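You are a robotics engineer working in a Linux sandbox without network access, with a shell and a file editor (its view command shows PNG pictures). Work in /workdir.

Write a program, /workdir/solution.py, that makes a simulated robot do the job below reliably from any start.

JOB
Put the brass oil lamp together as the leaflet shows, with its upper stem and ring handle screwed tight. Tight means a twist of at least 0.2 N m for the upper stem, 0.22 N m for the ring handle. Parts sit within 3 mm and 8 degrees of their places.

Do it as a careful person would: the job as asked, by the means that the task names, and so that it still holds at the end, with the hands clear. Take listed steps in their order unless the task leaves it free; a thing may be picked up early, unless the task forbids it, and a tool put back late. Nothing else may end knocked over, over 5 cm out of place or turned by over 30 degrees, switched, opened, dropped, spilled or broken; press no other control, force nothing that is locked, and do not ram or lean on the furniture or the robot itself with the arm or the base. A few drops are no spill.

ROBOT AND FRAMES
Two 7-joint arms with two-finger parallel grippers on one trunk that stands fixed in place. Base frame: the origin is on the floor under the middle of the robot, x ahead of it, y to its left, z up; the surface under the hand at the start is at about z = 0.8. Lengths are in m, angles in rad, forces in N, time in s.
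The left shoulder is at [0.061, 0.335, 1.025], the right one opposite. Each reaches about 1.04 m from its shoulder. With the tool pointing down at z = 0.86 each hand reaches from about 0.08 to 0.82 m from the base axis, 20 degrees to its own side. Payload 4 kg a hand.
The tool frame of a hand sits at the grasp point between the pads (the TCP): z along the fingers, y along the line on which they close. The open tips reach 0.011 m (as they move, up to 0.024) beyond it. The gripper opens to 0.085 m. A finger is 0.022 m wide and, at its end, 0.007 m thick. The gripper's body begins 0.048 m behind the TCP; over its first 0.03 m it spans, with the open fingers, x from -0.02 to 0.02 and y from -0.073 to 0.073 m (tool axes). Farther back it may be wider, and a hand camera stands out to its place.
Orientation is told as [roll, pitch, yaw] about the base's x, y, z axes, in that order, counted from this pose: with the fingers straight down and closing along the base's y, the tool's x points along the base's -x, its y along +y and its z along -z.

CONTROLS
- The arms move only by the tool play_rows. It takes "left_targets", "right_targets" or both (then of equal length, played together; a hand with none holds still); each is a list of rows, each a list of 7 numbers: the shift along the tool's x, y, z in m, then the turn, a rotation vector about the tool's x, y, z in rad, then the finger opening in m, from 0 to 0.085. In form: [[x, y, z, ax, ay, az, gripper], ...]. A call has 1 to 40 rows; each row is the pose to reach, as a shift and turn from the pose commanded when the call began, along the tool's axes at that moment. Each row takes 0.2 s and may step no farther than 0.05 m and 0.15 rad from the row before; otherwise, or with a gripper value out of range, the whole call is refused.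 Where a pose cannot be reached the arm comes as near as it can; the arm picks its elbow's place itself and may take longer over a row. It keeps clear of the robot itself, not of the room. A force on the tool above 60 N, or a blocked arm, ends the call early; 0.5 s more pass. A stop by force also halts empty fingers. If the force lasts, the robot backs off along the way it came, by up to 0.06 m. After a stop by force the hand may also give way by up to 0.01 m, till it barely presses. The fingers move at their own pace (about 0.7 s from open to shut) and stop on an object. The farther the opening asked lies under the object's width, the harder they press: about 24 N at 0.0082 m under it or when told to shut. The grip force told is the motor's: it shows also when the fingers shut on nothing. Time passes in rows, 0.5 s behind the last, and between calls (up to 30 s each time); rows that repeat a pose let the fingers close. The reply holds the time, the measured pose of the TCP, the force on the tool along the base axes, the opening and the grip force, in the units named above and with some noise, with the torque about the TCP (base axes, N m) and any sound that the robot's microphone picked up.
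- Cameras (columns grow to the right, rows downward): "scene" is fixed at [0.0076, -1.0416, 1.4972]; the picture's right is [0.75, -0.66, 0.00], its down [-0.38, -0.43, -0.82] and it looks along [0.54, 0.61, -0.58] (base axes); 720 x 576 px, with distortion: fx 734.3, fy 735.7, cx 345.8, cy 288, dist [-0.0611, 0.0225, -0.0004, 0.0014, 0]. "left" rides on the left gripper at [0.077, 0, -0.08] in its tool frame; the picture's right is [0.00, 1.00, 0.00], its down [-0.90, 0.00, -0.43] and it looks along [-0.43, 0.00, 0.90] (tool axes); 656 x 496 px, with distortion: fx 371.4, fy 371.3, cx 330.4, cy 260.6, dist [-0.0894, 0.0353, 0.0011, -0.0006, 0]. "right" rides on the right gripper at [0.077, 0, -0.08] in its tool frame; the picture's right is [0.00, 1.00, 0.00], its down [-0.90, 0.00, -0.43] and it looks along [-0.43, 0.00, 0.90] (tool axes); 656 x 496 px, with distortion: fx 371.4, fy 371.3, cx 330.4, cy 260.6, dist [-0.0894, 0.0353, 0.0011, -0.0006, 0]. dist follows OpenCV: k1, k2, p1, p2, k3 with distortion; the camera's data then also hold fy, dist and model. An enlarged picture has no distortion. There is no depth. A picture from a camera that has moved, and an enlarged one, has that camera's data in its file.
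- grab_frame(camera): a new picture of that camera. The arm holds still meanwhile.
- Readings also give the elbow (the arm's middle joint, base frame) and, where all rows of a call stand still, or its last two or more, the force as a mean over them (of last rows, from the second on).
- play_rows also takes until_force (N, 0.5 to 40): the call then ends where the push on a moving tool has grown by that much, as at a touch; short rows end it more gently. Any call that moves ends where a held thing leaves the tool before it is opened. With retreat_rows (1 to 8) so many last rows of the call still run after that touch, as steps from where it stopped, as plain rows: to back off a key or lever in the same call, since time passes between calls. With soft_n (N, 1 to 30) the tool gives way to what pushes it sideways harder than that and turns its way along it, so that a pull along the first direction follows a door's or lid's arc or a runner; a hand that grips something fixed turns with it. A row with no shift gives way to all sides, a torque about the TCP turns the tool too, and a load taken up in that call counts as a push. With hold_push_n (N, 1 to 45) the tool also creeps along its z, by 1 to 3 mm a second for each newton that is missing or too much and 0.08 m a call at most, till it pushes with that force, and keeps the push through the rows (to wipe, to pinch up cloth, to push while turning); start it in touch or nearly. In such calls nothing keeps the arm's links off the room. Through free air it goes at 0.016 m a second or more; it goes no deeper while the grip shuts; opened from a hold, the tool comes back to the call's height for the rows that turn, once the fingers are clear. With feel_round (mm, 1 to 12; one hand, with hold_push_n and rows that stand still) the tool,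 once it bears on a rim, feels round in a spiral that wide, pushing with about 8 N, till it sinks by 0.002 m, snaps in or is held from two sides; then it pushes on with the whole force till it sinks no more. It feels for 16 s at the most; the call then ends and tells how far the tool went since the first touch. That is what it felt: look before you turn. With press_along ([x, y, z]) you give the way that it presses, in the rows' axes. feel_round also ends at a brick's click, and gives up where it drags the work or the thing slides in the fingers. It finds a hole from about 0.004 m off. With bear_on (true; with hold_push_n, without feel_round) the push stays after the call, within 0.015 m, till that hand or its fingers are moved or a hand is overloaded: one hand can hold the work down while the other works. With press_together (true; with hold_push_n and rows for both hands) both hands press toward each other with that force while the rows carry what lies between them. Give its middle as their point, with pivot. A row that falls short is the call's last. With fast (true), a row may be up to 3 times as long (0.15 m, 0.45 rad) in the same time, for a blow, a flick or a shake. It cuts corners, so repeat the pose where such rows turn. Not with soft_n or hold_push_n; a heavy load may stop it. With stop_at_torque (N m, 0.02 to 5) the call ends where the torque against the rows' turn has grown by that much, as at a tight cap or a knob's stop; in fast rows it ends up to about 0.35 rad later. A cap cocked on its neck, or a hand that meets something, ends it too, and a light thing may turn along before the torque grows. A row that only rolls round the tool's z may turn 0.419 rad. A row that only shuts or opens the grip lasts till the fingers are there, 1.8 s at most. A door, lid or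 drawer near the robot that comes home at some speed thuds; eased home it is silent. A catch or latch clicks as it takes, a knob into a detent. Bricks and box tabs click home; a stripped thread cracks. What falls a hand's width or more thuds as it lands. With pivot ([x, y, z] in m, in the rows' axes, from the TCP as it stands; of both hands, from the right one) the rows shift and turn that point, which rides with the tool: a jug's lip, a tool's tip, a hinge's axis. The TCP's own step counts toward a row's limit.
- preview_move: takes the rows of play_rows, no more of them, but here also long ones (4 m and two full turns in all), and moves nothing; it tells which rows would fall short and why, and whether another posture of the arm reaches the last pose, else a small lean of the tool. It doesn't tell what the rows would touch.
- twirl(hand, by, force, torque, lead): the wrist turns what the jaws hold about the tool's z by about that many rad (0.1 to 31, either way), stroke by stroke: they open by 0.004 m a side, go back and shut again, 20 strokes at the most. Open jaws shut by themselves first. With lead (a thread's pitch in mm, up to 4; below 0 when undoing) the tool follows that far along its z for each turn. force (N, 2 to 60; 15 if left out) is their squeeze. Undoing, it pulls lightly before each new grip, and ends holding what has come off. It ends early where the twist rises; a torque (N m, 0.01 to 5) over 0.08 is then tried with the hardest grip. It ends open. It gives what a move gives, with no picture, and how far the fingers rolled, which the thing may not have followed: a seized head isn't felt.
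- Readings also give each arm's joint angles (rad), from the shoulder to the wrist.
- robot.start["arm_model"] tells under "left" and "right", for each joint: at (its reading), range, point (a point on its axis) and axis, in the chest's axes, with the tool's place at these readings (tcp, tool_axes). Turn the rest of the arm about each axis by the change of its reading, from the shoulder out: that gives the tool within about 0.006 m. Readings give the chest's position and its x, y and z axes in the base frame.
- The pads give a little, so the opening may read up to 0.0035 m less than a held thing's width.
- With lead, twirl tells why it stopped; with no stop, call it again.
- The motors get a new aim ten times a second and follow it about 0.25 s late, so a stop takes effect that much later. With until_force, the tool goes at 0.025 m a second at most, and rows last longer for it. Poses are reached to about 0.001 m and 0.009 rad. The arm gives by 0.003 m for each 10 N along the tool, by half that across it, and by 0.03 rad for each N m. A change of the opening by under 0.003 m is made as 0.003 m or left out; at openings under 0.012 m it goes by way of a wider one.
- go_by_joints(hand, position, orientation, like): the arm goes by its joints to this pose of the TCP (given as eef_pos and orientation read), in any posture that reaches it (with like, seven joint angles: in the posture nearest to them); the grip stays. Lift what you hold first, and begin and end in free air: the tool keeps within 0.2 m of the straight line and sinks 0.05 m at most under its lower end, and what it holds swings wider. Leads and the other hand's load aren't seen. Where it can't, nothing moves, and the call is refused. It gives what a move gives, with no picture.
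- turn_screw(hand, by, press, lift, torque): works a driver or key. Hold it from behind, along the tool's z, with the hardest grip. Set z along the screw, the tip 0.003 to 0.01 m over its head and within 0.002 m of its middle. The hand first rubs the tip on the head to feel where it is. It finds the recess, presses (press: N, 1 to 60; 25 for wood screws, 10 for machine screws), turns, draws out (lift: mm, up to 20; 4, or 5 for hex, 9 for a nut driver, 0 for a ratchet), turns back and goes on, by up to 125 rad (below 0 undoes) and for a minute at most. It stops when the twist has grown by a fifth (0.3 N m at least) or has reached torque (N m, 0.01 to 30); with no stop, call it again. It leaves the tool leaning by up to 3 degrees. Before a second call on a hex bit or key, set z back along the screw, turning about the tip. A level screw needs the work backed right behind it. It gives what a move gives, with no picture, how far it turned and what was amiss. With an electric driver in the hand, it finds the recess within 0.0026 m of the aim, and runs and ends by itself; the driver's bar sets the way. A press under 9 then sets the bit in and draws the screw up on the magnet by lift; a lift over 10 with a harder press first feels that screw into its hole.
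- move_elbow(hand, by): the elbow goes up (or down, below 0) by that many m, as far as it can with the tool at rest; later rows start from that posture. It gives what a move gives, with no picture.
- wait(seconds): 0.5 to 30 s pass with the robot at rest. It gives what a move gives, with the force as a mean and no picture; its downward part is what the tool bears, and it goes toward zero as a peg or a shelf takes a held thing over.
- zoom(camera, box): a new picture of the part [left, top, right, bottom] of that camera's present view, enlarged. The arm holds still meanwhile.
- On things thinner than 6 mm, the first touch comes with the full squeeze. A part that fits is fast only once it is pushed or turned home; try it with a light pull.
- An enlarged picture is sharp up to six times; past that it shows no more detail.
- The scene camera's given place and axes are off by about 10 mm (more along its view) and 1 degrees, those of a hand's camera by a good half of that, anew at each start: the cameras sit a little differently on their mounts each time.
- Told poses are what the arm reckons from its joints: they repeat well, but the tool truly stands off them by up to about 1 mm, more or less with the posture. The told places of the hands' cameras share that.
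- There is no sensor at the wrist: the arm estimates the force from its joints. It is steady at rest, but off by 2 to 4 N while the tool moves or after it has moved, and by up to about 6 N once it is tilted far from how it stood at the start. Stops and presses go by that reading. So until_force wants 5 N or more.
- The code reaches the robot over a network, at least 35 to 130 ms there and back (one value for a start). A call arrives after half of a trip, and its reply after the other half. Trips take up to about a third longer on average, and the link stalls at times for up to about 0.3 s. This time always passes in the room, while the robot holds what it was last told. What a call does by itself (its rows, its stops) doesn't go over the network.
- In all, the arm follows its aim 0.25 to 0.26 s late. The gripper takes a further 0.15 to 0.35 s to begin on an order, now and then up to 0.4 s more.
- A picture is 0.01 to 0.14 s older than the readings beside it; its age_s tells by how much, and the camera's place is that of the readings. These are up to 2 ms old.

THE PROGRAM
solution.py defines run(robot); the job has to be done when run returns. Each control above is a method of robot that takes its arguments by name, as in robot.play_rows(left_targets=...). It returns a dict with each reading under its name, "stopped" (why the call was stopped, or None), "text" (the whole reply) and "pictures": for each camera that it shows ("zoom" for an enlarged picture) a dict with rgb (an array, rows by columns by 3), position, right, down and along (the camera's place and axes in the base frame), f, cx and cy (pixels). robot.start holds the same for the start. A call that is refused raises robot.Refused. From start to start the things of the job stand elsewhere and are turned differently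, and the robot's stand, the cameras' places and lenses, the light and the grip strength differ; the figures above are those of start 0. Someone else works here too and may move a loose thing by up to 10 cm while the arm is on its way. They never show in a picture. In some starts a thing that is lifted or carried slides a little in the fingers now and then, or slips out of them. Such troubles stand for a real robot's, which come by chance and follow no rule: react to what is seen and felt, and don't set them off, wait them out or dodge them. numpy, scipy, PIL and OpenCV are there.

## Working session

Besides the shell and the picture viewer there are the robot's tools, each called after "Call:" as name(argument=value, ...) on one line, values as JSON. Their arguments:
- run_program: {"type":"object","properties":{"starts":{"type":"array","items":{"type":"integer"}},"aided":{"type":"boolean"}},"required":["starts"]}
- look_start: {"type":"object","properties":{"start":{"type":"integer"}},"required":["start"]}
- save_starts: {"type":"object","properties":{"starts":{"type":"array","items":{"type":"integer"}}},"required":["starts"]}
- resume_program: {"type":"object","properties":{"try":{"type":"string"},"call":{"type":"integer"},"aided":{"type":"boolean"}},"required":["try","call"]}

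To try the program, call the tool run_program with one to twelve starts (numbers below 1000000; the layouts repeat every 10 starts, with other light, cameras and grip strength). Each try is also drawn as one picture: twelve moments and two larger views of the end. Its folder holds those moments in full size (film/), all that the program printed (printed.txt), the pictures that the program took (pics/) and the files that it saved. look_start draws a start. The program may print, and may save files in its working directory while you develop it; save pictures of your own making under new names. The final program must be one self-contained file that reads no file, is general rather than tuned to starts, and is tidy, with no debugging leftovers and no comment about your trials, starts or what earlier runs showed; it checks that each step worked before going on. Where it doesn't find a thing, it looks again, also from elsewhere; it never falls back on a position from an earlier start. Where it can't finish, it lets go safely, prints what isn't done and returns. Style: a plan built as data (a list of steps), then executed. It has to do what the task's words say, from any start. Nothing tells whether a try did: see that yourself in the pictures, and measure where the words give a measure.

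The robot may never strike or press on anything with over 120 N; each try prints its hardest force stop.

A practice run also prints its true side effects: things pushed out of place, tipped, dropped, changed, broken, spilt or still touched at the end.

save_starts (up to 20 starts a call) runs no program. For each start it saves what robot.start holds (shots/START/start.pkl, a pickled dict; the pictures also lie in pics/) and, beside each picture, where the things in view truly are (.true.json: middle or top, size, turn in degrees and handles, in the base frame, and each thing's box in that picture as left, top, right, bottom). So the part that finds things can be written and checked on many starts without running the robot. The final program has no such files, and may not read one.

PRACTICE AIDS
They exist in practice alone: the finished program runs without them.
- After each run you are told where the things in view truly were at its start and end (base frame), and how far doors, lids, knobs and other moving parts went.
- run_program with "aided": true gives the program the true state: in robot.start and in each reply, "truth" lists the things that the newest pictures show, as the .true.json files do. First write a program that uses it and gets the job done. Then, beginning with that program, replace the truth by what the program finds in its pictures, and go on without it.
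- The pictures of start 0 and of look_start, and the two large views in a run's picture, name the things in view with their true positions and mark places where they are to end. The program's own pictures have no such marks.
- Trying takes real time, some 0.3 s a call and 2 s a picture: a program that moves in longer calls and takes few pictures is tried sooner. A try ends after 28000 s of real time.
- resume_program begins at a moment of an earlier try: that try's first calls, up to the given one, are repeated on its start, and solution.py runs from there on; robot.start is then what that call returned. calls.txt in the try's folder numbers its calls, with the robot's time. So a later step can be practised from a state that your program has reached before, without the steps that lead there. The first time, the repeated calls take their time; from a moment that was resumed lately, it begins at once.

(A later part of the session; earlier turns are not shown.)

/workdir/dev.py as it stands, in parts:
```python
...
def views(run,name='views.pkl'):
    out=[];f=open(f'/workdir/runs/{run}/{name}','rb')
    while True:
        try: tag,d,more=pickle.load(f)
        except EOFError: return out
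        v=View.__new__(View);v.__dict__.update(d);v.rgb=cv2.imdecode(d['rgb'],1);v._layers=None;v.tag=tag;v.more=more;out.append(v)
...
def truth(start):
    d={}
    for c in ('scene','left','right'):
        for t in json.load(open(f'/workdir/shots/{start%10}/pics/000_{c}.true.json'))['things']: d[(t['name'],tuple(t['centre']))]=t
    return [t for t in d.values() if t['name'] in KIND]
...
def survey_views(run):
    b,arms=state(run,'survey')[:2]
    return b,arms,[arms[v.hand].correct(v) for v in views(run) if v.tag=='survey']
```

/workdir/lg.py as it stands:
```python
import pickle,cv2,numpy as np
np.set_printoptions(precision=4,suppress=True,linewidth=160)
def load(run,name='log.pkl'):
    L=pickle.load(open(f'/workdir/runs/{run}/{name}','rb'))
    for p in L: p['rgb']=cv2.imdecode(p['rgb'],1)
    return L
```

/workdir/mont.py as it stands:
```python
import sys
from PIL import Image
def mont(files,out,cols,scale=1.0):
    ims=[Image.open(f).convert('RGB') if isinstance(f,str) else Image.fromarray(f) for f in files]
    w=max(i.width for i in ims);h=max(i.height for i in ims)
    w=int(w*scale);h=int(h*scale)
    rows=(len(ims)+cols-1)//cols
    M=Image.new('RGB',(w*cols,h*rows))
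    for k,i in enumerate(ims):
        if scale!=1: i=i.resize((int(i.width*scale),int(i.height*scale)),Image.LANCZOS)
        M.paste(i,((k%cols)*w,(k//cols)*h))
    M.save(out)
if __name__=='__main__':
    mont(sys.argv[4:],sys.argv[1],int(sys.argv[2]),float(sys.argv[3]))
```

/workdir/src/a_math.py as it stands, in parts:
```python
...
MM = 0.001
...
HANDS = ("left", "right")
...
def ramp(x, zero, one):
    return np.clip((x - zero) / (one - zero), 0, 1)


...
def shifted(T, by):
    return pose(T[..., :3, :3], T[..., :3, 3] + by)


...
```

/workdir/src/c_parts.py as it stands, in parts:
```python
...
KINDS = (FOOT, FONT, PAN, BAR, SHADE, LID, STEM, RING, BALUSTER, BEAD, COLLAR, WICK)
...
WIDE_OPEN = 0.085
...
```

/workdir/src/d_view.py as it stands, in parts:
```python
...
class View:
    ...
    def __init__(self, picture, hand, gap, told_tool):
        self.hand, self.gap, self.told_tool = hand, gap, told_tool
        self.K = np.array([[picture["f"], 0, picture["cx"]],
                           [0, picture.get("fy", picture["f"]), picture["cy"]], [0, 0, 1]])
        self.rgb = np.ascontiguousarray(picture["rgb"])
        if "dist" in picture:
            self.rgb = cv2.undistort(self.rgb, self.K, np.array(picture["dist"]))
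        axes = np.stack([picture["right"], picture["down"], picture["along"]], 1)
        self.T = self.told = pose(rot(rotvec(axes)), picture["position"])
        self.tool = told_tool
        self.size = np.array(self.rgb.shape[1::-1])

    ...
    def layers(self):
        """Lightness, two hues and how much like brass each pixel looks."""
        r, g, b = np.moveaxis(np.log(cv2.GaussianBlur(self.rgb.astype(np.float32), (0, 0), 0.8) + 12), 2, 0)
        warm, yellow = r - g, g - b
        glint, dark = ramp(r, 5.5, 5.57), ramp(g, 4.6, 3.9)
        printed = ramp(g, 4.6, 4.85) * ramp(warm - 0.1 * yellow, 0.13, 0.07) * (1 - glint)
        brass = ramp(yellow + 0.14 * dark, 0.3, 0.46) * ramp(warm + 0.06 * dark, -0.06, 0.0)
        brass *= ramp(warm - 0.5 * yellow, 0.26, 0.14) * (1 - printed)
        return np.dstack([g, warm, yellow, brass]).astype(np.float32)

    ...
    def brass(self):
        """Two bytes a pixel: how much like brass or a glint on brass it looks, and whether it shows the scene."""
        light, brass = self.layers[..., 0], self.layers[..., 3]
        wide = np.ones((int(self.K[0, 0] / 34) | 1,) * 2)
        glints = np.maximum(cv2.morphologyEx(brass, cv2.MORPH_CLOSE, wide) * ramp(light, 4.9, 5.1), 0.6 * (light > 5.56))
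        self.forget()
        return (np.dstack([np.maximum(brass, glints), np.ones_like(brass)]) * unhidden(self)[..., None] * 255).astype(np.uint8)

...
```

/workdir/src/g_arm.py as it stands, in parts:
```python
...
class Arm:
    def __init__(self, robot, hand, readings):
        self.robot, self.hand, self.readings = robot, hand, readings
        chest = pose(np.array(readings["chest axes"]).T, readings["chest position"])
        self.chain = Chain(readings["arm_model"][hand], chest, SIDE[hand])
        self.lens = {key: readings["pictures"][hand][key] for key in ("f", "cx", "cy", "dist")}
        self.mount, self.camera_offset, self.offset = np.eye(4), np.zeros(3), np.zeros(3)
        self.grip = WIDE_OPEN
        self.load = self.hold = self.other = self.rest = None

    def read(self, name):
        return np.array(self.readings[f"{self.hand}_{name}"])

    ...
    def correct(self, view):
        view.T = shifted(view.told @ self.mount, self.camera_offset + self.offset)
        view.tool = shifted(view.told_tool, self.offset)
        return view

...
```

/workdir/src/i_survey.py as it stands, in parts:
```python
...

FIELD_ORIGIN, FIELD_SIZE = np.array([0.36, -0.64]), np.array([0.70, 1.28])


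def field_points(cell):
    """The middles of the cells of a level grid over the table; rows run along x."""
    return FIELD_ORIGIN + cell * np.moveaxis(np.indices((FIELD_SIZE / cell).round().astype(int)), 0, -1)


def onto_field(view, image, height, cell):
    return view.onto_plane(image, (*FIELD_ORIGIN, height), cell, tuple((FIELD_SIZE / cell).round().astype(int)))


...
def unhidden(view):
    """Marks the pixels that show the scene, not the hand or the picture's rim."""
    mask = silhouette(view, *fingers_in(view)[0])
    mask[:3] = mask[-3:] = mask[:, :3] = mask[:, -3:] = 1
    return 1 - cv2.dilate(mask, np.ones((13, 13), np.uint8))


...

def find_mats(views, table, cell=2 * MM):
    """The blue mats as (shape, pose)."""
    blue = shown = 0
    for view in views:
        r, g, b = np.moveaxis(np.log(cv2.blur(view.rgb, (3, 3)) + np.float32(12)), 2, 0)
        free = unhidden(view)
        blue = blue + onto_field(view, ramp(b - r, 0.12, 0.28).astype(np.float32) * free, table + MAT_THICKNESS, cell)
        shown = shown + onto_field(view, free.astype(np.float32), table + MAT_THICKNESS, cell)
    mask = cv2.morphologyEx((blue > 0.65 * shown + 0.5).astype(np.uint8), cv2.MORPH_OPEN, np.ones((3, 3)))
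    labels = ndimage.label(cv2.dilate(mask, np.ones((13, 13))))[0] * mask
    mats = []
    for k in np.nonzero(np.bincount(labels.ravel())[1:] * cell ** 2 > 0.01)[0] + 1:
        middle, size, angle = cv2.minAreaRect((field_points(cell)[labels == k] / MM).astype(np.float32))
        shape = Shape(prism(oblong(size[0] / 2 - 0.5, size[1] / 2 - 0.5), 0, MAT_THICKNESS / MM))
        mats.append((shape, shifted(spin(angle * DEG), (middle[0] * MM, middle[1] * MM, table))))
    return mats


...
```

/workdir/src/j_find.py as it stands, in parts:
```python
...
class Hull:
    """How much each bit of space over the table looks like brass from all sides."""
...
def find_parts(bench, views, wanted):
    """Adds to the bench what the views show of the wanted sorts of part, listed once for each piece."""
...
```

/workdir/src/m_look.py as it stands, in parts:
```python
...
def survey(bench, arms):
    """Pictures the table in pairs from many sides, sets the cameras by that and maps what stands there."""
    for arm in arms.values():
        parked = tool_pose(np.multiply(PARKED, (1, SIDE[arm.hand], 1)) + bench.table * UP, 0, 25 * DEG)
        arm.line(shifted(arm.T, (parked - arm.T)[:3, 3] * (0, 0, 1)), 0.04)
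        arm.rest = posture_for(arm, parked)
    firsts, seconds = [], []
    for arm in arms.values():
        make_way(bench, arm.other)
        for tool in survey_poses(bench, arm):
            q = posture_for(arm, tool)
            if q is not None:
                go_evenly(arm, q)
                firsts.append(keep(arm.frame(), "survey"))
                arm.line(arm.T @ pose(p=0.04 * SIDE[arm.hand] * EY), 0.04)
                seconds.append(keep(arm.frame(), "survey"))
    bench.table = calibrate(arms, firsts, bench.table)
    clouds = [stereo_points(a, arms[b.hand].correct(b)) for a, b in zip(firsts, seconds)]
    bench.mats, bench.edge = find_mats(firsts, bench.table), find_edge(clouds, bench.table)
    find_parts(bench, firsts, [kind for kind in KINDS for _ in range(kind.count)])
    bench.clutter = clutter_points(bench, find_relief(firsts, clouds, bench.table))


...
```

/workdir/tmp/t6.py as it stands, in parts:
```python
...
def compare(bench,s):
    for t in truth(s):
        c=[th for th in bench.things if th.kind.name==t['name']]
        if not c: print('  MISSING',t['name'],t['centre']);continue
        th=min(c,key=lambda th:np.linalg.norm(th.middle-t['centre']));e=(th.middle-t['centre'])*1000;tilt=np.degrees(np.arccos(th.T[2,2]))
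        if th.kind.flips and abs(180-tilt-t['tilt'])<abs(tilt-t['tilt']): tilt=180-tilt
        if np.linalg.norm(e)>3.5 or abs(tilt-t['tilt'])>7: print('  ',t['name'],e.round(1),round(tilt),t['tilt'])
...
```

Call:
run_program(starts=[10,11,12,13,16,17])

```text
start 10: the program ran to its end; ended at 106 s after 76 calls; force stops 0; side effects: none; picture: runs/011_start10/film.png
truly, at the start (base frame, m): lamp foot middle [0.65, -0.06, 0.886], turned -90.0 degrees; baluster middle [0.509, 0.169, 0.833], turned -5.0 degrees; drip pan middle [0.675, 0.24, 0.822], turned -90.0 degrees; brass bead middle [0.478, 0.046, 0.814], turned -65.0 degrees; oil font middle [0.66, 0.11, 0.834], turned -45.0 degrees; wick holder middle [0.52, 0.27, 0.822], turned -90.0 degrees; wick holder middle [0.52, 0.22, 0.822], turned -90.0 degrees; wick holder middle [0.57, 0.27, 0.822], turned -90.0 degrees; wick holder middle [0.57, 0.22, 0.822], turned -90.0 degrees; font lid middle [0.535, -0.095, 0.81], turned -62.0 degrees; shade bar middle [0.53, -0.261, 0.822], turned 30.0 degrees; fluted collar middle [0.646, -0.362, 0.82], turned 92.0 degrees; lamp shade middle [0.7, -0.22, 0.85], turned 0.0 degrees; lamp shade middle [0.7, -0.295, 0.85], turned 0.0 degrees; upper stem middle [0.708, -0.39, 0.826], turned 56.0 degrees; ring handle middle [0.565, -0.351, 0.822], turned -12.0 degrees
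truly, at the end (base frame, m): lamp foot middle [0.65, -0.06, 0.886], turned -90.0 degrees; baluster middle [0.509, 0.169, 0.833], turned -5.0 degrees; drip pan middle [0.675, 0.24, 0.822], turned -90.0 degrees; brass bead middle [0.478, 0.046, 0.814], turned -65.0 degrees; oil font middle [0.66, 0.11, 0.834], turned -45.0 degrees; wick holder middle [0.52, 0.27, 0.822], turned -90.0 degrees; wick holder middle [0.52, 0.22, 0.822], turned -90.0 degrees; wick holder middle [0.57, 0.27, 0.822], turned -90.0 degrees; wick holder middle [0.57, 0.22, 0.822], turned -90.0 degrees; font lid middle [0.535, -0.095, 0.81], turned -62.0 degrees; shade bar middle [0.53, -0.261, 0.822], turned 30.0 degrees; fluted collar middle [0.646, -0.362, 0.82], turned 92.0 degrees; lamp shade middle [0.7, -0.22, 0.85], turned 0.0 degrees; lamp shade middle [0.7, -0.295, 0.85], turned 0.0 degrees; upper stem middle [0.708, -0.39, 0.826], turned 56.0 degrees; ring handle middle [0.565, -0.351, 0.822], turned -12.0 degrees

start 11: the program ran to its end; ended at 99 s after 74 calls; force stops 0; side effects: none; picture: runs/011_start11/film.png
truly, at the start (base frame, m): lamp foot middle [0.7, -0.01, 0.886], turned -90.0 degrees; baluster middle [0.585, 0.2, 0.833], turned -90.0 degrees; drip pan middle [0.68, 0.355, 0.821], turned -96.0 degrees; brass bead middle [0.562, 0.123, 0.823], turned -165.0 degrees; oil font middle [0.71, 0.16, 0.834], turned -45.0 degrees; wick holder middle [0.57, 0.32, 0.822], turned -90.0 degrees; wick holder middle [0.57, 0.27, 0.822], turned -90.0 degrees; wick holder middle [0.556, 0.382, 0.808], turned 177.0 degrees; wick holder middle [0.62, 0.27, 0.822], turned -90.0 degrees; font lid middle [0.605, -0.135, 0.824], turned 150.0 degrees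; shade bar middle [0.666, -0.207, 0.822], turned -93.0 degrees; fluted collar middle [0.659, -0.338, 0.82], turned -157.0 degrees; lamp shade middle [0.752, -0.181, 0.85], turned -3.0 degrees; lamp shade middle [0.748, -0.256, 0.85], turned -3.0 degrees; upper stem middle [0.567, -0.24, 0.826], turned 90.0 degrees; ring handle middle [0.711, -0.265, 0.822], turned -39.0 degrees
truly, at the end (base frame, m): lamp foot middle [0.7, -0.01, 0.886], turned -90.0 degrees; baluster middle [0.585, 0.2, 0.833], turned -90.0 degrees; drip pan middle [0.68, 0.355, 0.821], turned -96.0 degrees; brass bead middle [0.562, 0.123, 0.823], turned -165.0 degrees; oil font middle [0.71, 0.16, 0.834], turned -45.0 degrees; wick holder middle [0.57, 0.32, 0.822], turned -90.0 degrees; wick holder middle [0.57, 0.27, 0.822], turned -90.0 degrees; wick holder middle [0.556, 0.382, 0.808], turned 177.0 degrees; wick holder middle [0.62, 0.27, 0.822], turned -90.0 degrees; font lid middle [0.605, -0.135, 0.824], turned 150.0 degrees; shade bar middle [0.666, -0.207, 0.822], turned -93.0 degrees; fluted collar middle [0.659, -0.338, 0.82], turned -157.0 degrees; lamp shade middle [0.752, -0.181, 0.85], turned -3.0 degrees; lamp shade middle [0.748, -0.256, 0.85], turned -3.0 degrees; upper stem middle [0.567, -0.24, 0.826], turned 90.0 degrees; ring handle middle [0.711, -0.265, 0.822], turned -39.0 degrees

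start 12: the program ran to its end; ended at 97 s after 75 calls; force stops 0; side effects: none; picture: runs/011_start12/film.png
truly, at the start (base frame, m): lamp foot middle [0.712, -0.027, 0.886], turned -88.0 degrees; baluster middle [0.546, 0.218, 0.833], turned -37.0 degrees; drip pan middle [0.724, 0.28, 0.822], turned -91.0 degrees; brass bead middle [0.541, 0.101, 0.823], turned -112.0 degrees; oil font middle [0.708, 0.15, 0.834], turned -46.0 degrees; wick holder middle [0.546, 0.375, 0.808], turned -177.0 degrees; wick holder middle [0.569, 0.262, 0.822], turned -91.0 degrees; wick holder middle [0.619, 0.311, 0.822], turned -91.0 degrees; wick holder middle [0.619, 0.261, 0.822], turned -91.0 degrees; font lid middle [0.643, -0.223, 0.824], turned 75.0 degrees; shade bar middle [0.605, -0.043, 0.808], turned 65.0 degrees; fluted collar middle [0.705, -0.304, 0.82], turned -6.0 degrees; lamp shade middle [0.75, -0.17, 0.85], turned 0.0 degrees; lamp shade middle [0.75, -0.245, 0.85], turned 0.0 degrees; upper stem middle [0.837, -0.203, 0.812], turned -169.0 degrees; ring handle middle [0.692, -0.16, 0.822], turned -4.0 degrees
truly, at the end (base frame, m): lamp foot middle [0.712, -0.027, 0.886], turned -88.0 degrees; baluster middle [0.546, 0.218, 0.833], turned -37.0 degrees; drip pan middle [0.724, 0.28, 0.822], turned -91.0 degrees; brass bead middle [0.541, 0.101, 0.823], turned -112.0 degrees; oil font middle [0.708, 0.15, 0.834], turned -46.0 degrees; wick holder middle [0.546, 0.375, 0.808], turned -177.0 degrees; wick holder middle [0.569, 0.262, 0.822], turned -91.0 degrees; wick holder middle [0.619, 0.311, 0.822], turned -91.0 degrees; wick holder middle [0.619, 0.261, 0.822], turned -91.0 degrees; font lid middle [0.643, -0.223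, 0.824], turned 75.0 degrees; shade bar middle [0.605, -0.043, 0.808], turned 65.0 degrees; fluted collar middle [0.705, -0.304, 0.82], turned -6.0 degrees; lamp shade middle [0.75, -0.17, 0.85], turned 0.0 degrees; lamp shade middle [0.75, -0.245, 0.85], turned 0.0 degrees; upper stem middle [0.837, -0.203, 0.812], turned -169.0 degrees; ring handle middle [0.692, -0.16, 0.822], turned -4.0 degrees

start 13: the program ran to its end; ended at 97 s after 75 calls; force stops 0; side effects: none; picture: runs/011_start13/film.png
truly, at the start (base frame, m): lamp foot middle [0.674, -0.021, 0.886], turned -91.0 degrees; baluster middle [0.516, 0.234, 0.833], turned -18.0 degrees; drip pan middle [0.669, 0.339, 0.822], turned 178.0 degrees; brass bead middle [0.535, 0.135, 0.823], turned -90.0 degrees; oil font middle [0.666, 0.174, 0.834], turned 91.0 degrees; wick holder middle [0.52, 0.32, 0.822], turned -90.0 degrees; wick holder middle [0.539, 0.081, 0.818], turned -64.0 degrees; wick holder middle [0.55, 0.359, 0.818], turned 25.0 degrees; wick holder middle [0.482, 0.176, 0.818], turned 76.0 degrees; font lid middle [0.525, -0.146, 0.824], turned -67.0 degrees; shade bar middle [0.615, -0.2, 0.822], turned -90.0 degrees; fluted collar middle [0.621, -0.394, 0.806], turned 36.0 degrees; lamp shade middle [0.7, -0.17, 0.85], turned 0.0 degrees; lamp shade middle [0.7, -0.245, 0.85], turned 0.0 degrees; upper stem middle [0.736, -0.348, 0.828], turned -33.0 degrees; ring handle middle [0.559, -0.344, 0.821], turned 13.0 degrees
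truly, at the end (base frame, m): lamp foot middle [0.674, -0.021, 0.886], turned -91.0 degrees; baluster middle [0.516, 0.234, 0.833], turned -18.0 degrees; drip pan middle [0.669, 0.339, 0.822], turned 178.0 degrees; brass bead middle [0.535, 0.135, 0.823], turned -90.0 degrees; oil font middle [0.666, 0.174, 0.834], turned 91.0 degrees; wick holder middle [0.52, 0.32, 0.822], turned -90.0 degrees; wick holder middle [0.539, 0.081, 0.818], turned -64.0 degrees; wick holder middle [0.55, 0.359, 0.818], turned 25.0 degrees; wick holder middle [0.482, 0.176, 0.818], turned 76.0 degrees; font lid middle [0.525, -0.146, 0.824], turned -67.0 degrees; shade bar middle [0.615, -0.2, 0.822], turned -90.0 degrees; fluted collar middle [0.621, -0.394, 0.806], turned 36.0 degrees; lamp shade middle [0.7, -0.17, 0.85], turned 0.0 degrees; lamp shade middle [0.7, -0.245, 0.85], turned 0.0 degrees; upper stem middle [0.736, -0.348, 0.828], turned -33.0 degrees; ring handle middle [0.559, -0.344, 0.821], turned 13.0 degrees

start 16: the program ran to its end; ended at 105 s after 74 calls; force stops 0; side effects: none; picture: runs/011_start16/film.png
truly, at the start (base frame, m): lamp foot middle [0.7, 0.04, 0.886], turned -90.0 degrees; baluster middle [0.585, 0.25, 0.833], turned -90.0 degrees; drip pan middle [0.725, 0.34, 0.822], turned -90.0 degrees; brass bead middle [0.558, 0.171, 0.823], turned -17.0 degrees; oil font middle [0.71, 0.21, 0.834], turned -45.0 degrees; wick holder middle [0.566, 0.43, 0.808], turned -1.0 degrees; wick holder middle [0.531, 0.264, 0.818], turned 39.0 degrees; wick holder middle [0.532, 0.325, 0.818], turned -82.0 degrees; wick holder middle [0.62, 0.32, 0.822], turned -90.0 degrees; font lid middle [0.585, -0.041, 0.818], turned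 131.0 degrees; shade bar middle [0.703, -0.145, 0.822], turned 102.0 degrees; fluted collar middle [0.615, -0.123, 0.82], turned -20.0 degrees; lamp shade middle [0.75, -0.12, 0.85], turned 0.0 degrees; lamp shade middle [0.75, -0.195, 0.85], turned 0.0 degrees; upper stem middle [0.774, -0.291, 0.826], turned 78.0 degrees; ring handle middle [0.694, -0.277, 0.822], turned -94.0 degrees
truly, at the end (base frame, m): lamp foot middle [0.7, 0.04, 0.886], turned -90.0 degrees; baluster middle [0.585, 0.25, 0.833], turned -90.0 degrees; drip pan middle [0.725, 0.34, 0.822], turned -90.0 degrees; brass bead middle [0.558, 0.171, 0.823], turned -17.0 degrees; oil font middle [0.71, 0.21, 0.834], turned -45.0 degrees; wick holder middle [0.566, 0.43, 0.808], turned -1.0 degrees; wick holder middle [0.531, 0.264, 0.818], turned 39.0 degrees; wick holder middle [0.532, 0.325, 0.818], turned -82.0 degrees; wick holder middle [0.62, 0.32, 0.822], turned -90.0 degrees; font lid middle [0.585, -0.041, 0.818], turned 131.0 degrees; shade bar middle [0.703, -0.145, 0.822], turned 102.0 degrees; fluted collar middle [0.615, -0.123, 0.82], turned -20.0 degrees; lamp shade middle [0.75, -0.12, 0.85], turned 0.0 degrees; lamp shade middle [0.75, -0.195, 0.85], turned 0.0 degrees; upper stem middle [0.774, -0.291, 0.826], turned 78.0 degrees; ring handle middle [0.694, -0.277, 0.822], turned -94.0 degrees

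start 17: the program ran to its end; ended at 102 s after 74 calls; force stops 0; side effects: none; picture: runs/011_start17/film.png
truly, at the start (base frame, m): lamp foot middle [0.65, -0.017, 0.886], turned -88.0 degrees; baluster middle [0.566, 0.268, 0.833], turned -139.0 degrees; drip pan middle [0.728, 0.341, 0.822], turned -26.0 degrees; brass bead middle [0.542, 0.172, 0.823], turned -68.0 degrees; oil font middle [0.71, 0.16, 0.834], turned -45.0 degrees; wick holder middle [0.57, 0.32, 0.822], turned -90.0 degrees; wick holder middle [0.532, 0.354, 0.818], turned 102.0 degrees; wick holder middle [0.62, 0.32, 0.822], turned -90.0 degrees; wick holder middle [0.58, 0.082, 0.818], turned -76.0 degrees; font lid middle [0.688, -0.202, 0.824], turned -107.0 degrees; shade bar middle [0.678, -0.295, 0.822], turned -172.0 degrees; fluted collar middle [0.724, -0.123, 0.82], turned 168.0 degrees; lamp shade middle [0.756, -0.169, 0.85], turned 0.0 degrees; lamp shade middle [0.757, -0.244, 0.85], turned 0.0 degrees; upper stem middle [0.786, -0.379, 0.812], turned -79.0 degrees; ring handle middle [0.603, -0.367, 0.817], turned 57.0 degrees
truly, at the end (base frame, m): lamp foot middle [0.65, -0.017, 0.886], turned -88.0 degrees; baluster middle [0.566, 0.268, 0.833], turned -139.0 degrees; drip pan middle [0.728, 0.341, 0.822], turned -26.0 degrees; brass bead middle [0.542, 0.172, 0.823], turned -68.0 degrees; oil font middle [0.71, 0.16, 0.834], turned -45.0 degrees; wick holder middle [0.57, 0.32, 0.822], turned -90.0 degrees; wick holder middle [0.532, 0.354, 0.818], turned 102.0 degrees; wick holder middle [0.62, 0.32, 0.822], turned -90.0 degrees; wick holder middle [0.58, 0.082, 0.818], turned -76.0 degrees; font lid middle [0.688, -0.202,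 0.824], turned -107.0 degrees; shade bar middle [0.678, -0.295, 0.822], turned -172.0 degrees; fluted collar middle [0.724, -0.123, 0.82], turned 168.0 degrees; lamp shade middle [0.756, -0.169, 0.85], turned 0.0 degrees; lamp shade middle [0.757, -0.244, 0.85], turned 0.0 degrees; upper stem middle [0.786, -0.379, 0.812], turned -79.0 degrees; ring handle middle [0.603, -0.367, 0.817], turned 57.0 degrees
```

Call:
run_program(starts=[18,19])

```text
start 18: the program ran to its end; ended at 101 s after 74 calls; force stops 0; side effects: none; picture: runs/012_start18/film.png
truly, at the start (base frame, m): lamp foot middle [0.69, 0.073, 0.886], turned -91.0 degrees; baluster middle [0.584, 0.309, 0.833], turned 70.0 degrees; drip pan middle [0.717, 0.381, 0.822], turned -94.0 degrees; brass bead middle [0.532, 0.236, 0.823], turned -162.0 degrees; oil font middle [0.698, 0.228, 0.834], turned -3.0 degrees; wick holder middle [0.565, 0.421, 0.822], turned -94.0 degrees; wick holder middle [0.561, 0.371, 0.822], turned -94.0 degrees; wick holder middle [0.615, 0.418, 0.822], turned -94.0 degrees; wick holder middle [0.611, 0.368, 0.822], turned -94.0 degrees; font lid middle [0.609, -0.136, 0.824], turned 97.0 degrees; shade bar middle [0.58, -0.029, 0.822], turned 84.0 degrees; fluted collar middle [0.604, -0.269, 0.811], turned 127.0 degrees; lamp shade middle [0.75, -0.07, 0.85], turned 0.0 degrees; lamp shade middle [0.75, -0.145, 0.85], turned 0.0 degrees; upper stem middle [0.784, -0.226, 0.828], turned -33.0 degrees; ring handle middle [0.665, -0.228, 0.822], turned -77.0 degrees
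truly, at the end (base frame, m): lamp foot middle [0.69, 0.073, 0.886], turned -91.0 degrees; baluster middle [0.584, 0.309, 0.833], turned 70.0 degrees; drip pan middle [0.717, 0.381, 0.822], turned -94.0 degrees; brass bead middle [0.532, 0.236, 0.823], turned -162.0 degrees; oil font middle [0.698, 0.228, 0.834], turned -3.0 degrees; wick holder middle [0.565, 0.421, 0.822], turned -94.0 degrees; wick holder middle [0.561, 0.371, 0.822], turned -94.0 degrees; wick holder middle [0.615, 0.418, 0.822], turned -94.0 degrees; wick holder middle [0.611, 0.368, 0.822], turned -94.0 degrees; font lid middle [0.609, -0.136, 0.824], turned 97.0 degrees; shade bar middle [0.58, -0.029, 0.822], turned 84.0 degrees; fluted collar middle [0.604, -0.269, 0.811], turned 127.0 degrees; lamp shade middle [0.75, -0.07, 0.85], turned 0.0 degrees; lamp shade middle [0.75, -0.145, 0.85], turned 0.0 degrees; upper stem middle [0.784, -0.226, 0.828], turned -33.0 degrees; ring handle middle [0.665, -0.228, 0.822], turned -77.0 degrees

start 19: the program ran to its end; ended at 102 s after 73 calls; force stops 0; side effects: none; picture: runs/012_start19/film.png
truly, at the start (base frame, m): lamp foot middle [0.686, 0.033, 0.886], turned -84.0 degrees; baluster middle [0.509, 0.254, 0.833], turned 113.0 degrees; drip pan middle [0.675, 0.34, 0.822], turned -90.0 degrees; brass bead middle [0.524, 0.19, 0.823], turned 115.0 degrees; oil font middle [0.66, 0.21, 0.834], turned -45.0 degrees; wick holder middle [0.482, 0.348, 0.818], turned -110.0 degrees; wick holder middle [0.52, 0.32, 0.822], turned -90.0 degrees; wick holder middle [0.57, 0.37, 0.822], turned -90.0 degrees; wick holder middle [0.57, 0.32, 0.822], turned -90.0 degrees; font lid middle [0.53, -0.075, 0.824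], turned 36.0 degrees; shade bar middle [0.655, -0.146, 0.822], turned -94.0 degrees; fluted collar middle [0.588, -0.322, 0.81], turned 85.0 degrees; lamp shade middle [0.7, -0.12, 0.85], turned 0.0 degrees; lamp shade middle [0.7, -0.195, 0.85], turned 0.0 degrees; upper stem middle [0.776, -0.191, 0.812], turned -7.0 degrees; ring handle middle [0.646, -0.248, 0.822], turned 175.0 degrees
truly, at the end (base frame, m): lamp foot middle [0.686, 0.033, 0.886], turned -84.0 degrees; baluster middle [0.509, 0.254, 0.833], turned 113.0 degrees; drip pan middle [0.675, 0.34, 0.822], turned -90.0 degrees; brass bead middle [0.524, 0.19, 0.823], turned 115.0 degrees; oil font middle [0.66, 0.21, 0.834], turned -45.0 degrees; wick holder middle [0.482, 0.348, 0.818], turned -110.0 degrees; wick holder middle [0.52, 0.32, 0.822], turned -90.0 degrees; wick holder middle [0.57, 0.37, 0.822], turned -90.0 degrees; wick holder middle [0.57, 0.32, 0.822], turned -90.0 degrees; font lid middle [0.53, -0.075, 0.824], turned 36.0 degrees; shade bar middle [0.655, -0.146, 0.822], turned -94.0 degrees; fluted collar middle [0.588, -0.322, 0.81], turned 85.0 degrees; lamp shade middle [0.7, -0.12, 0.85], turned 0.0 degrees; lamp shade middle [0.7, -0.195, 0.85], turned 0.0 degrees; upper stem middle [0.776, -0.191, 0.812], turned -7.0 degrees; ring handle middle [0.646, -0.248, 0.822], turned 175.0 degrees
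```

```bash
cd /workdir && cat >> dev.py <<'E'
SURVEYS=['011_start10','011_start11','011_start12','011_start13','010_start4','010_start5','011_start16','011_start17','012_start18','012_start19']
def start_of(run): return int(run.split('start')[1])
E
cat > tmp/t10.py <<'E'
from tmp.t6 import *
for run in SURVEYS:
    b,arms,V=survey_views(run);z=b.table
    out=[]
    for h in HANDS:
        px=[];mat=[]
        for v in V[::2]:
            if v.hand!=h: continue
            im=onto_field(v,v.rgb,z,.004);ok=onto_field(v,unhidden(v),z,.004)>0;P=field_points(.004)
            ok&=(P[...,0]>.52)&(P[...,0]<.9)
            px.append(im[ok])
        px=np.concatenate(px).astype(float);L=np.log(px+12);br=px[:,1]>np.percentile(px[:,1],60)
        out.append((np.median(px[br],0),np.median(L[br,0]-L[br,1]).round(3),np.median(L[br,1]-L[br,2]).round(3)))
    e=np.array([(min([th for th in b.things if th.kind.name==t['name']],key=lambda th:np.linalg.norm(th.middle-t['centre']),default=b.foot).middle-t['centre'])*1000 for t in truth(start_of(run))])
    print(run,len(b.mats),*[f'{a} {c} {d}' for a,c,d in out],'offset',np.median(e,0));compare(b,start_of(run))
E
python3 -m tmp.t10
```

```text
011_start10 2 [202. 188. 158.] 0.06 0.137 [180. 171. 145.] 0.041 0.149 offset [-0.5547 -0.7047  0.9044]
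   brass bead [-1.  -1.8 -0.1] 90 56
   lamp shade [-1.5 -1.5 -0.8] 14 0
011_start11 2 [177. 168. 144.] 0.039 0.126 [176. 167. 146.] 0.043 0.134 offset [-0.7073 -0.2584  0.9085]
   drip pan [ -0.4  -3.2 -12.6] 0 19
   brass bead [  96.4 -460.6    1.4] 0 0
   wick holder [-0.4 -4.3 10.2] 0 90
   shade bar [-1.7  0.1  0.5] 180 0
   fluted collar [-98.7 461.4   1.5] 0 0
011_start12 2 [171. 178. 156.] -0.041 0.1 [181. 175. 148.] 0.018 0.148 offset [-0.4405 -0.2173  0.7838]
   brass bead [-0.3 -0.3 -0.2] 61 0
   wick holder [-0.1 -3.4 10.6] 0 90
   wick holder [-22.1 109.6  -3.4] 0 0
   wick holder [-72.1  59.6  -3.4] 0 0
   wick holder [-72.1 109.6  -3.4] 0 0
011_start13 2 [185. 177. 151.] 0.029 0.128 [185. 175. 149.] 0.043 0.148 offset [-0.4945  0.456   0.3753]
   wick holder [ -38.5 -143.5   -3.7] 0 0
   wick holder [ -68.5 -182.5    0.3] 0 0
   fluted collar [-1.3  2.4  0.1] 0 180
010_start4 1 [189. 182. 154.] 0.023 0.134 [228. 215. 175.] 0.044 0.181 offset [ 0.18   -0.7062 -0.0371]
   baluster [ 244.6 -390.1  -13.6] 0 0
   font lid [  0.2  -0.5 -14.1] 180 0
   shade bar [  0.1  -1.9 -12.5] 0 0
   fluted collar [  0.1  -5.  -13.6] 0 0
   lamp shade [  3.   -2.3 -13. ] 0 0
   lamp shade [  4.2  -3.  -12.8] 0 0
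   upper stem [-241.1  413.    24.8] 4 92
   ring handle [  1.5  -4.2 -13.5] 101 101
010_start5 2 [187. 177. 149.] 0.042 0.141 [172. 165. 148.] 0.034 0.136 offset [-0.1014 -0.5804  1.2674]
   brass bead [-0.6 -0.1  1.1] 44 0
   wick holder [-1.3 -2.3  1.4] 22 0
011_start16 2 [173. 173. 153.] -0.012 0.1 [156. 152. 137.] 0.017 0.118 offset [ 0.4152 -0.9498  1.0506]
   brass bead [0.8 0.1 5.1] 48 0
   wick holder [-0.6 -8.  10.7] 0 90
   wick holder [ -1.2 -61.    0.7] 0 0
   wick holder [-89.2 -56.   -3.3] 0 0
   font lid [ 0.9 -4.2 -6.8] 0 18
011_start17 1 [202. 197. 166.] 0.02 0.141 [193. 178. 151.] 0.069 0.168 offset [ 0.2504 -0.1067  0.1627]
   baluster [  45.9 -639.6  -13.5] 0 0
   brass bead [-0.4 -0.2  2.7] 62 0
   font lid [ -2.3   0.6 -13.6] 180 0
   shade bar [  1.2  -1.8 -12.6] 0 0
   fluted collar [ 3.6  2.2 -6.1] 90 0
   lamp shade [  3.   -4.8 -13. ] 0 0
   lamp shade [  2.6  -1.8 -12.8] 0 0
   ring handle [-35.6 633.   25.5] 0 115
012_start18 0 [180. 165. 132.] 0.074 0.177 [192. 178. 149.] 0.068 0.168 offset [-0.4931 -1.4333 -7.1679]
   baluster [ 205.9 -537.   -13.9] 0 0
   drip pan [  4.4   0.8 -13.3] 0 0
   brass bead [ 274.2 -477.1   -9.8] 90 0
   oil font [  2.3  -3.4 -13.3] 0 0
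   wick holder [-1.5 -1.4 -3.9] 0 0
   wick holder [-0.7 -1.4 -3.9] 0 0
   wick holder [-1.9 -1.3 -3.8] 0 0
   wick holder [-1.4 -1.4 -3.9] 0 0
   font lid [ -1.3   0.3 -14.7] 180 0
   shade bar [-0.3 -1.7 -9.5] 90 0
   fluted collar [ 1.  -1.9 -4.8] 0 57
   lamp shade [  0.8  -3.5 -13.2] 0 0
   lamp shade [  1.7  -3.  -13.2] 0 0
   upper stem [-199.7  534.6    9.9] 0 65
   ring handle [-134.1  464.2    5. ] 0 101
012_start19 2 [214. 202. 168.] 0.042 0.147 [173. 163. 141.] 0.045 0.143 offset [-0.5561  0.6836  1.3974]
   brass bead [  64.5 -512.5  -10.1] 48 0
   wick holder [ 86.7 -27.3   5.4] 0 0
   wick holder [48.7  0.7  1.4] 0 0
   wick holder [ -1.3 -49.3   1.4] 0 0
   fluted collar [-65.9 513.2  11.7] 0 30
```

```bash
cd /workdir && python3 - <<'E'
s=open('src/d_view.py').read()
s=s.replace('''        self.tool = told_tool
''','''        self.tool, self.gain = told_tool, np.ones(3, np.float32)
''')
s=s.replace('''        r, g, b = np.moveaxis(np.log(cv2.GaussianBlur(self.rgb.astype(np.float32), (0, 0), 0.8) + 12), 2, 0)
        warm, yellow = r - g, g - b
        glint, dark = ramp(r, 5.5, 5.57), ramp(g, 4.6, 3.9)
''','''        smooth = cv2.GaussianBlur(self.rgb.astype(np.float32), (0, 0), 0.8)
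        r, g, b = np.moveaxis(np.log(smooth * self.gain + 12), 2, 0)
        warm, yellow = r - g, g - b
        glint, dark = ramp(smooth[..., 0], 233, 250), ramp(g, 4.6, 3.9)
''')
s=s.replace("0.6 * (light > 5.56))","0.6 * (self.rgb[..., 1] > 247))")
open('src/d_view.py','w').write(s)
s=open('src/g_arm.py').read()
s=s.replace("        self.grip = WIDE_OPEN\n","        self.grip, self.gain = WIDE_OPEN, np.ones(3, np.float32)\n")
s=s.replace("        view.tool = shifted(view.told_tool, self.offset)\n","        view.tool, view.gain = shifted(view.told_tool, self.offset), self.gain\n")
open('src/g_arm.py','w').write(s)
s=open('src/i_survey.py').read()
s=s.replace('''def find_mats(''','''def balance(arm, views, table, cell=4 * MM):
    """Evens out a camera's brightness and colour cast by the pale ground of the tablecloth."""
    own = [view for view in views if view.hand == arm.hand]
    middle = np.abs(field_points(cell)[..., 0] - 0.71) < 0.19
    colours = np.concatenate([onto_field(view, view.rgb, table, cell)[middle & (onto_field(view, unhidden(view), table, cell) > 0)]
                              for view in own]) + np.float32(1)
    pale = colours[colours[:, 1] > np.percentile(colours[:, 1], 60)]
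    arm.gain = np.float32(CLOTH / np.median(pale / pale[:, 1:2], 0) / np.median(pale[:, 1]))
    for view in own:
        arm.correct(view)


def find_mats(''')
s=s.replace("np.log(cv2.blur(view.rgb, (3, 3)) + np.float32(12))","np.log(cv2.blur(view.rgb, (3, 3)) * view.gain + 12)")
s=s.replace("np.array([0.70, 1.28])\n","np.array([0.70, 1.28])\nCLOTH = np.array([184.0, 177.0, 152.0])\n")
open('src/i_survey.py','w').write(s)
s=open('src/m_look.py').read()
s=s.replace("    clouds = [stereo","    for arm in arms.values():\n        balance(arm, firsts, bench.table)\n    clouds = [stereo")
open('src/m_look.py','w').write(s)
s=open('dev.py').read()
s=s.replace('''    return b,arms,[arms[v.hand].correct(v) for v in views(run) if v.tag=='survey']''','''    for a in arms.values(): a.gain=np.ones(3,np.float32)
    V=[arms[v.hand].correct(v) for v in views(run) if v.tag=='survey']
    for a in arms.values(): balance(a,V[::2],b.table)
    return b,arms,[arms[v.hand].correct(v) for v in V]''')
open('dev.py','w').write(s)
E
cat > tmp/t10.py <<'E'
from tmp.t6 import *
import multiprocessing as mp,io,contextlib
def one(run):
  f=io.StringIO()
  with contextlib.redirect_stdout(f):
    b,arms,V=survey_views(run);z=b.table;t0=time.time()
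    b.mats=find_mats(V[::2],z);b.things=[];find_parts(b,V[::2],[k for k in KINDS for _ in range(k.count)])
    print(run,[(m.high[:2]*1000).round().tolist() for m,T in b.mats],len(b.things),round(time.time()-t0));compare(b,start_of(run))
  return f.getvalue()
if __name__=='__main__':
  for o in mp.Pool(2).imap(one,[r for r in SURVEYS if not sys.argv[1:] or r[-1] in sys.argv[1:]]): print(o,end='')
E
python3 -m tmp.t10
```

```text
011_start10 [[120.0, 120.0], [126.0, 120.0]] 16 28
   brass bead [-1.  -1.8 -0.1] 90 56
   lamp shade [-1.5 -1.5 -0.8] 14 0
011_start11 [[122.0, 121.0], [121.0, 125.0]] 16 26
   drip pan [ -0.4  -3.2 -12.6] 0 19
   brass bead [  96.4 -460.6    1.4] 0 0
   wick holder [-0.4 -4.3 10.2] 0 90
   shade bar [-1.7  0.1  0.5] 180 0
   fluted collar [-98.7 461.4   1.5] 0 0
011_start12 [[127.0, 122.0], [120.0, 120.0]] 16 22
011_start13 [[119.0, 119.0], [126.0, 120.0]] 16 35
   wick holder [28.5 39.1 -3.5] 0 0
   fluted collar [-1.3  2.4  0.1] 0 180
010_start4 [[120.0, 120.0], [125.0, 120.0]] 16 25
010_start5 [[120.0, 120.0], [125.0, 120.0]] 16 30
   brass bead [-0.5 -0.1  1. ] 44 0
   wick holder [-1.3 -2.3  1.3] 21 0
011_start16 [[121.0, 120.0], [126.0, 120.0]] 16 33
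   brass bead [0.8 0.2 5. ] 48 0
   wick holder [-0.7 -7.7 10.7] 0 90
   font lid [ 0.9 -4.2 -6.8] 0 18
011_start17 [[125.0, 120.0], [120.0, 120.0]] 16 34
   brass bead [-0.2  0.1  2.6] 71 0
012_start18 [[125.0, 120.0], [118.0, 119.0]] 16 35
   baluster [ 211.4 -545.6   -9.4] 47 0
   brass bead [-0.4 -1.   0.1] 46 0
   lamp shade [ 0.3 -2.3 -3.4] 14 0
   upper stem [-200.3  534.4   24.9] 0 65
012_start19 [[122.0, 120.0], [120.0, 125.0]] 16 22
   brass bead [  64.4 -512.5  -10. ] 48 0
   wick holder [-1.9 -0.2 -0.5] 168 0
   wick holder [-39.9  27.8  -4.5] 168 0
   wick holder [-89.9 -22.2  -4.5] 168 0
   wick holder [-89.9  27.8  -4.5] 168 0
   fluted collar [-65.9 513.2  11.7] 0 30
```

```bash
cd /workdir && cat > tmp/t11.py <<'E'
from tmp.t6 import *
ims=[]
for run in sys.argv[1:]:
    run=[r for r in SURVEYS if r[-1]==run][0]
    b,arms,V=survey_views(run);z=b.table
    H=Hull(V[::2],z)
    m=H.brass[20:210,60:460,3:].max(2)
    ims.append(np.ascontiguousarray(cv2.resize(cv2.applyColorMap((m*255).astype(np.uint8),cv2.COLORMAP_TURBO)[::-1,::-1,::-1],None,fx=1.6,fy=1.6)))
    v=V[0];ims.append(np.ascontiguousarray(v.rgb[100:404,:640]));
    if len(sys.argv)<4: ims.append(np.ascontiguousarray(np.dstack([v.brass[100:404,:640,0]]*3)));ims.append(np.ascontiguousarray(np.dstack([V[18].brass[100:404,:640,0]]*3)))
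mont(ims,'tmp/a.png',2,1)
E
python3 -m tmp.t11 9 3
```

```text
(no output)
```

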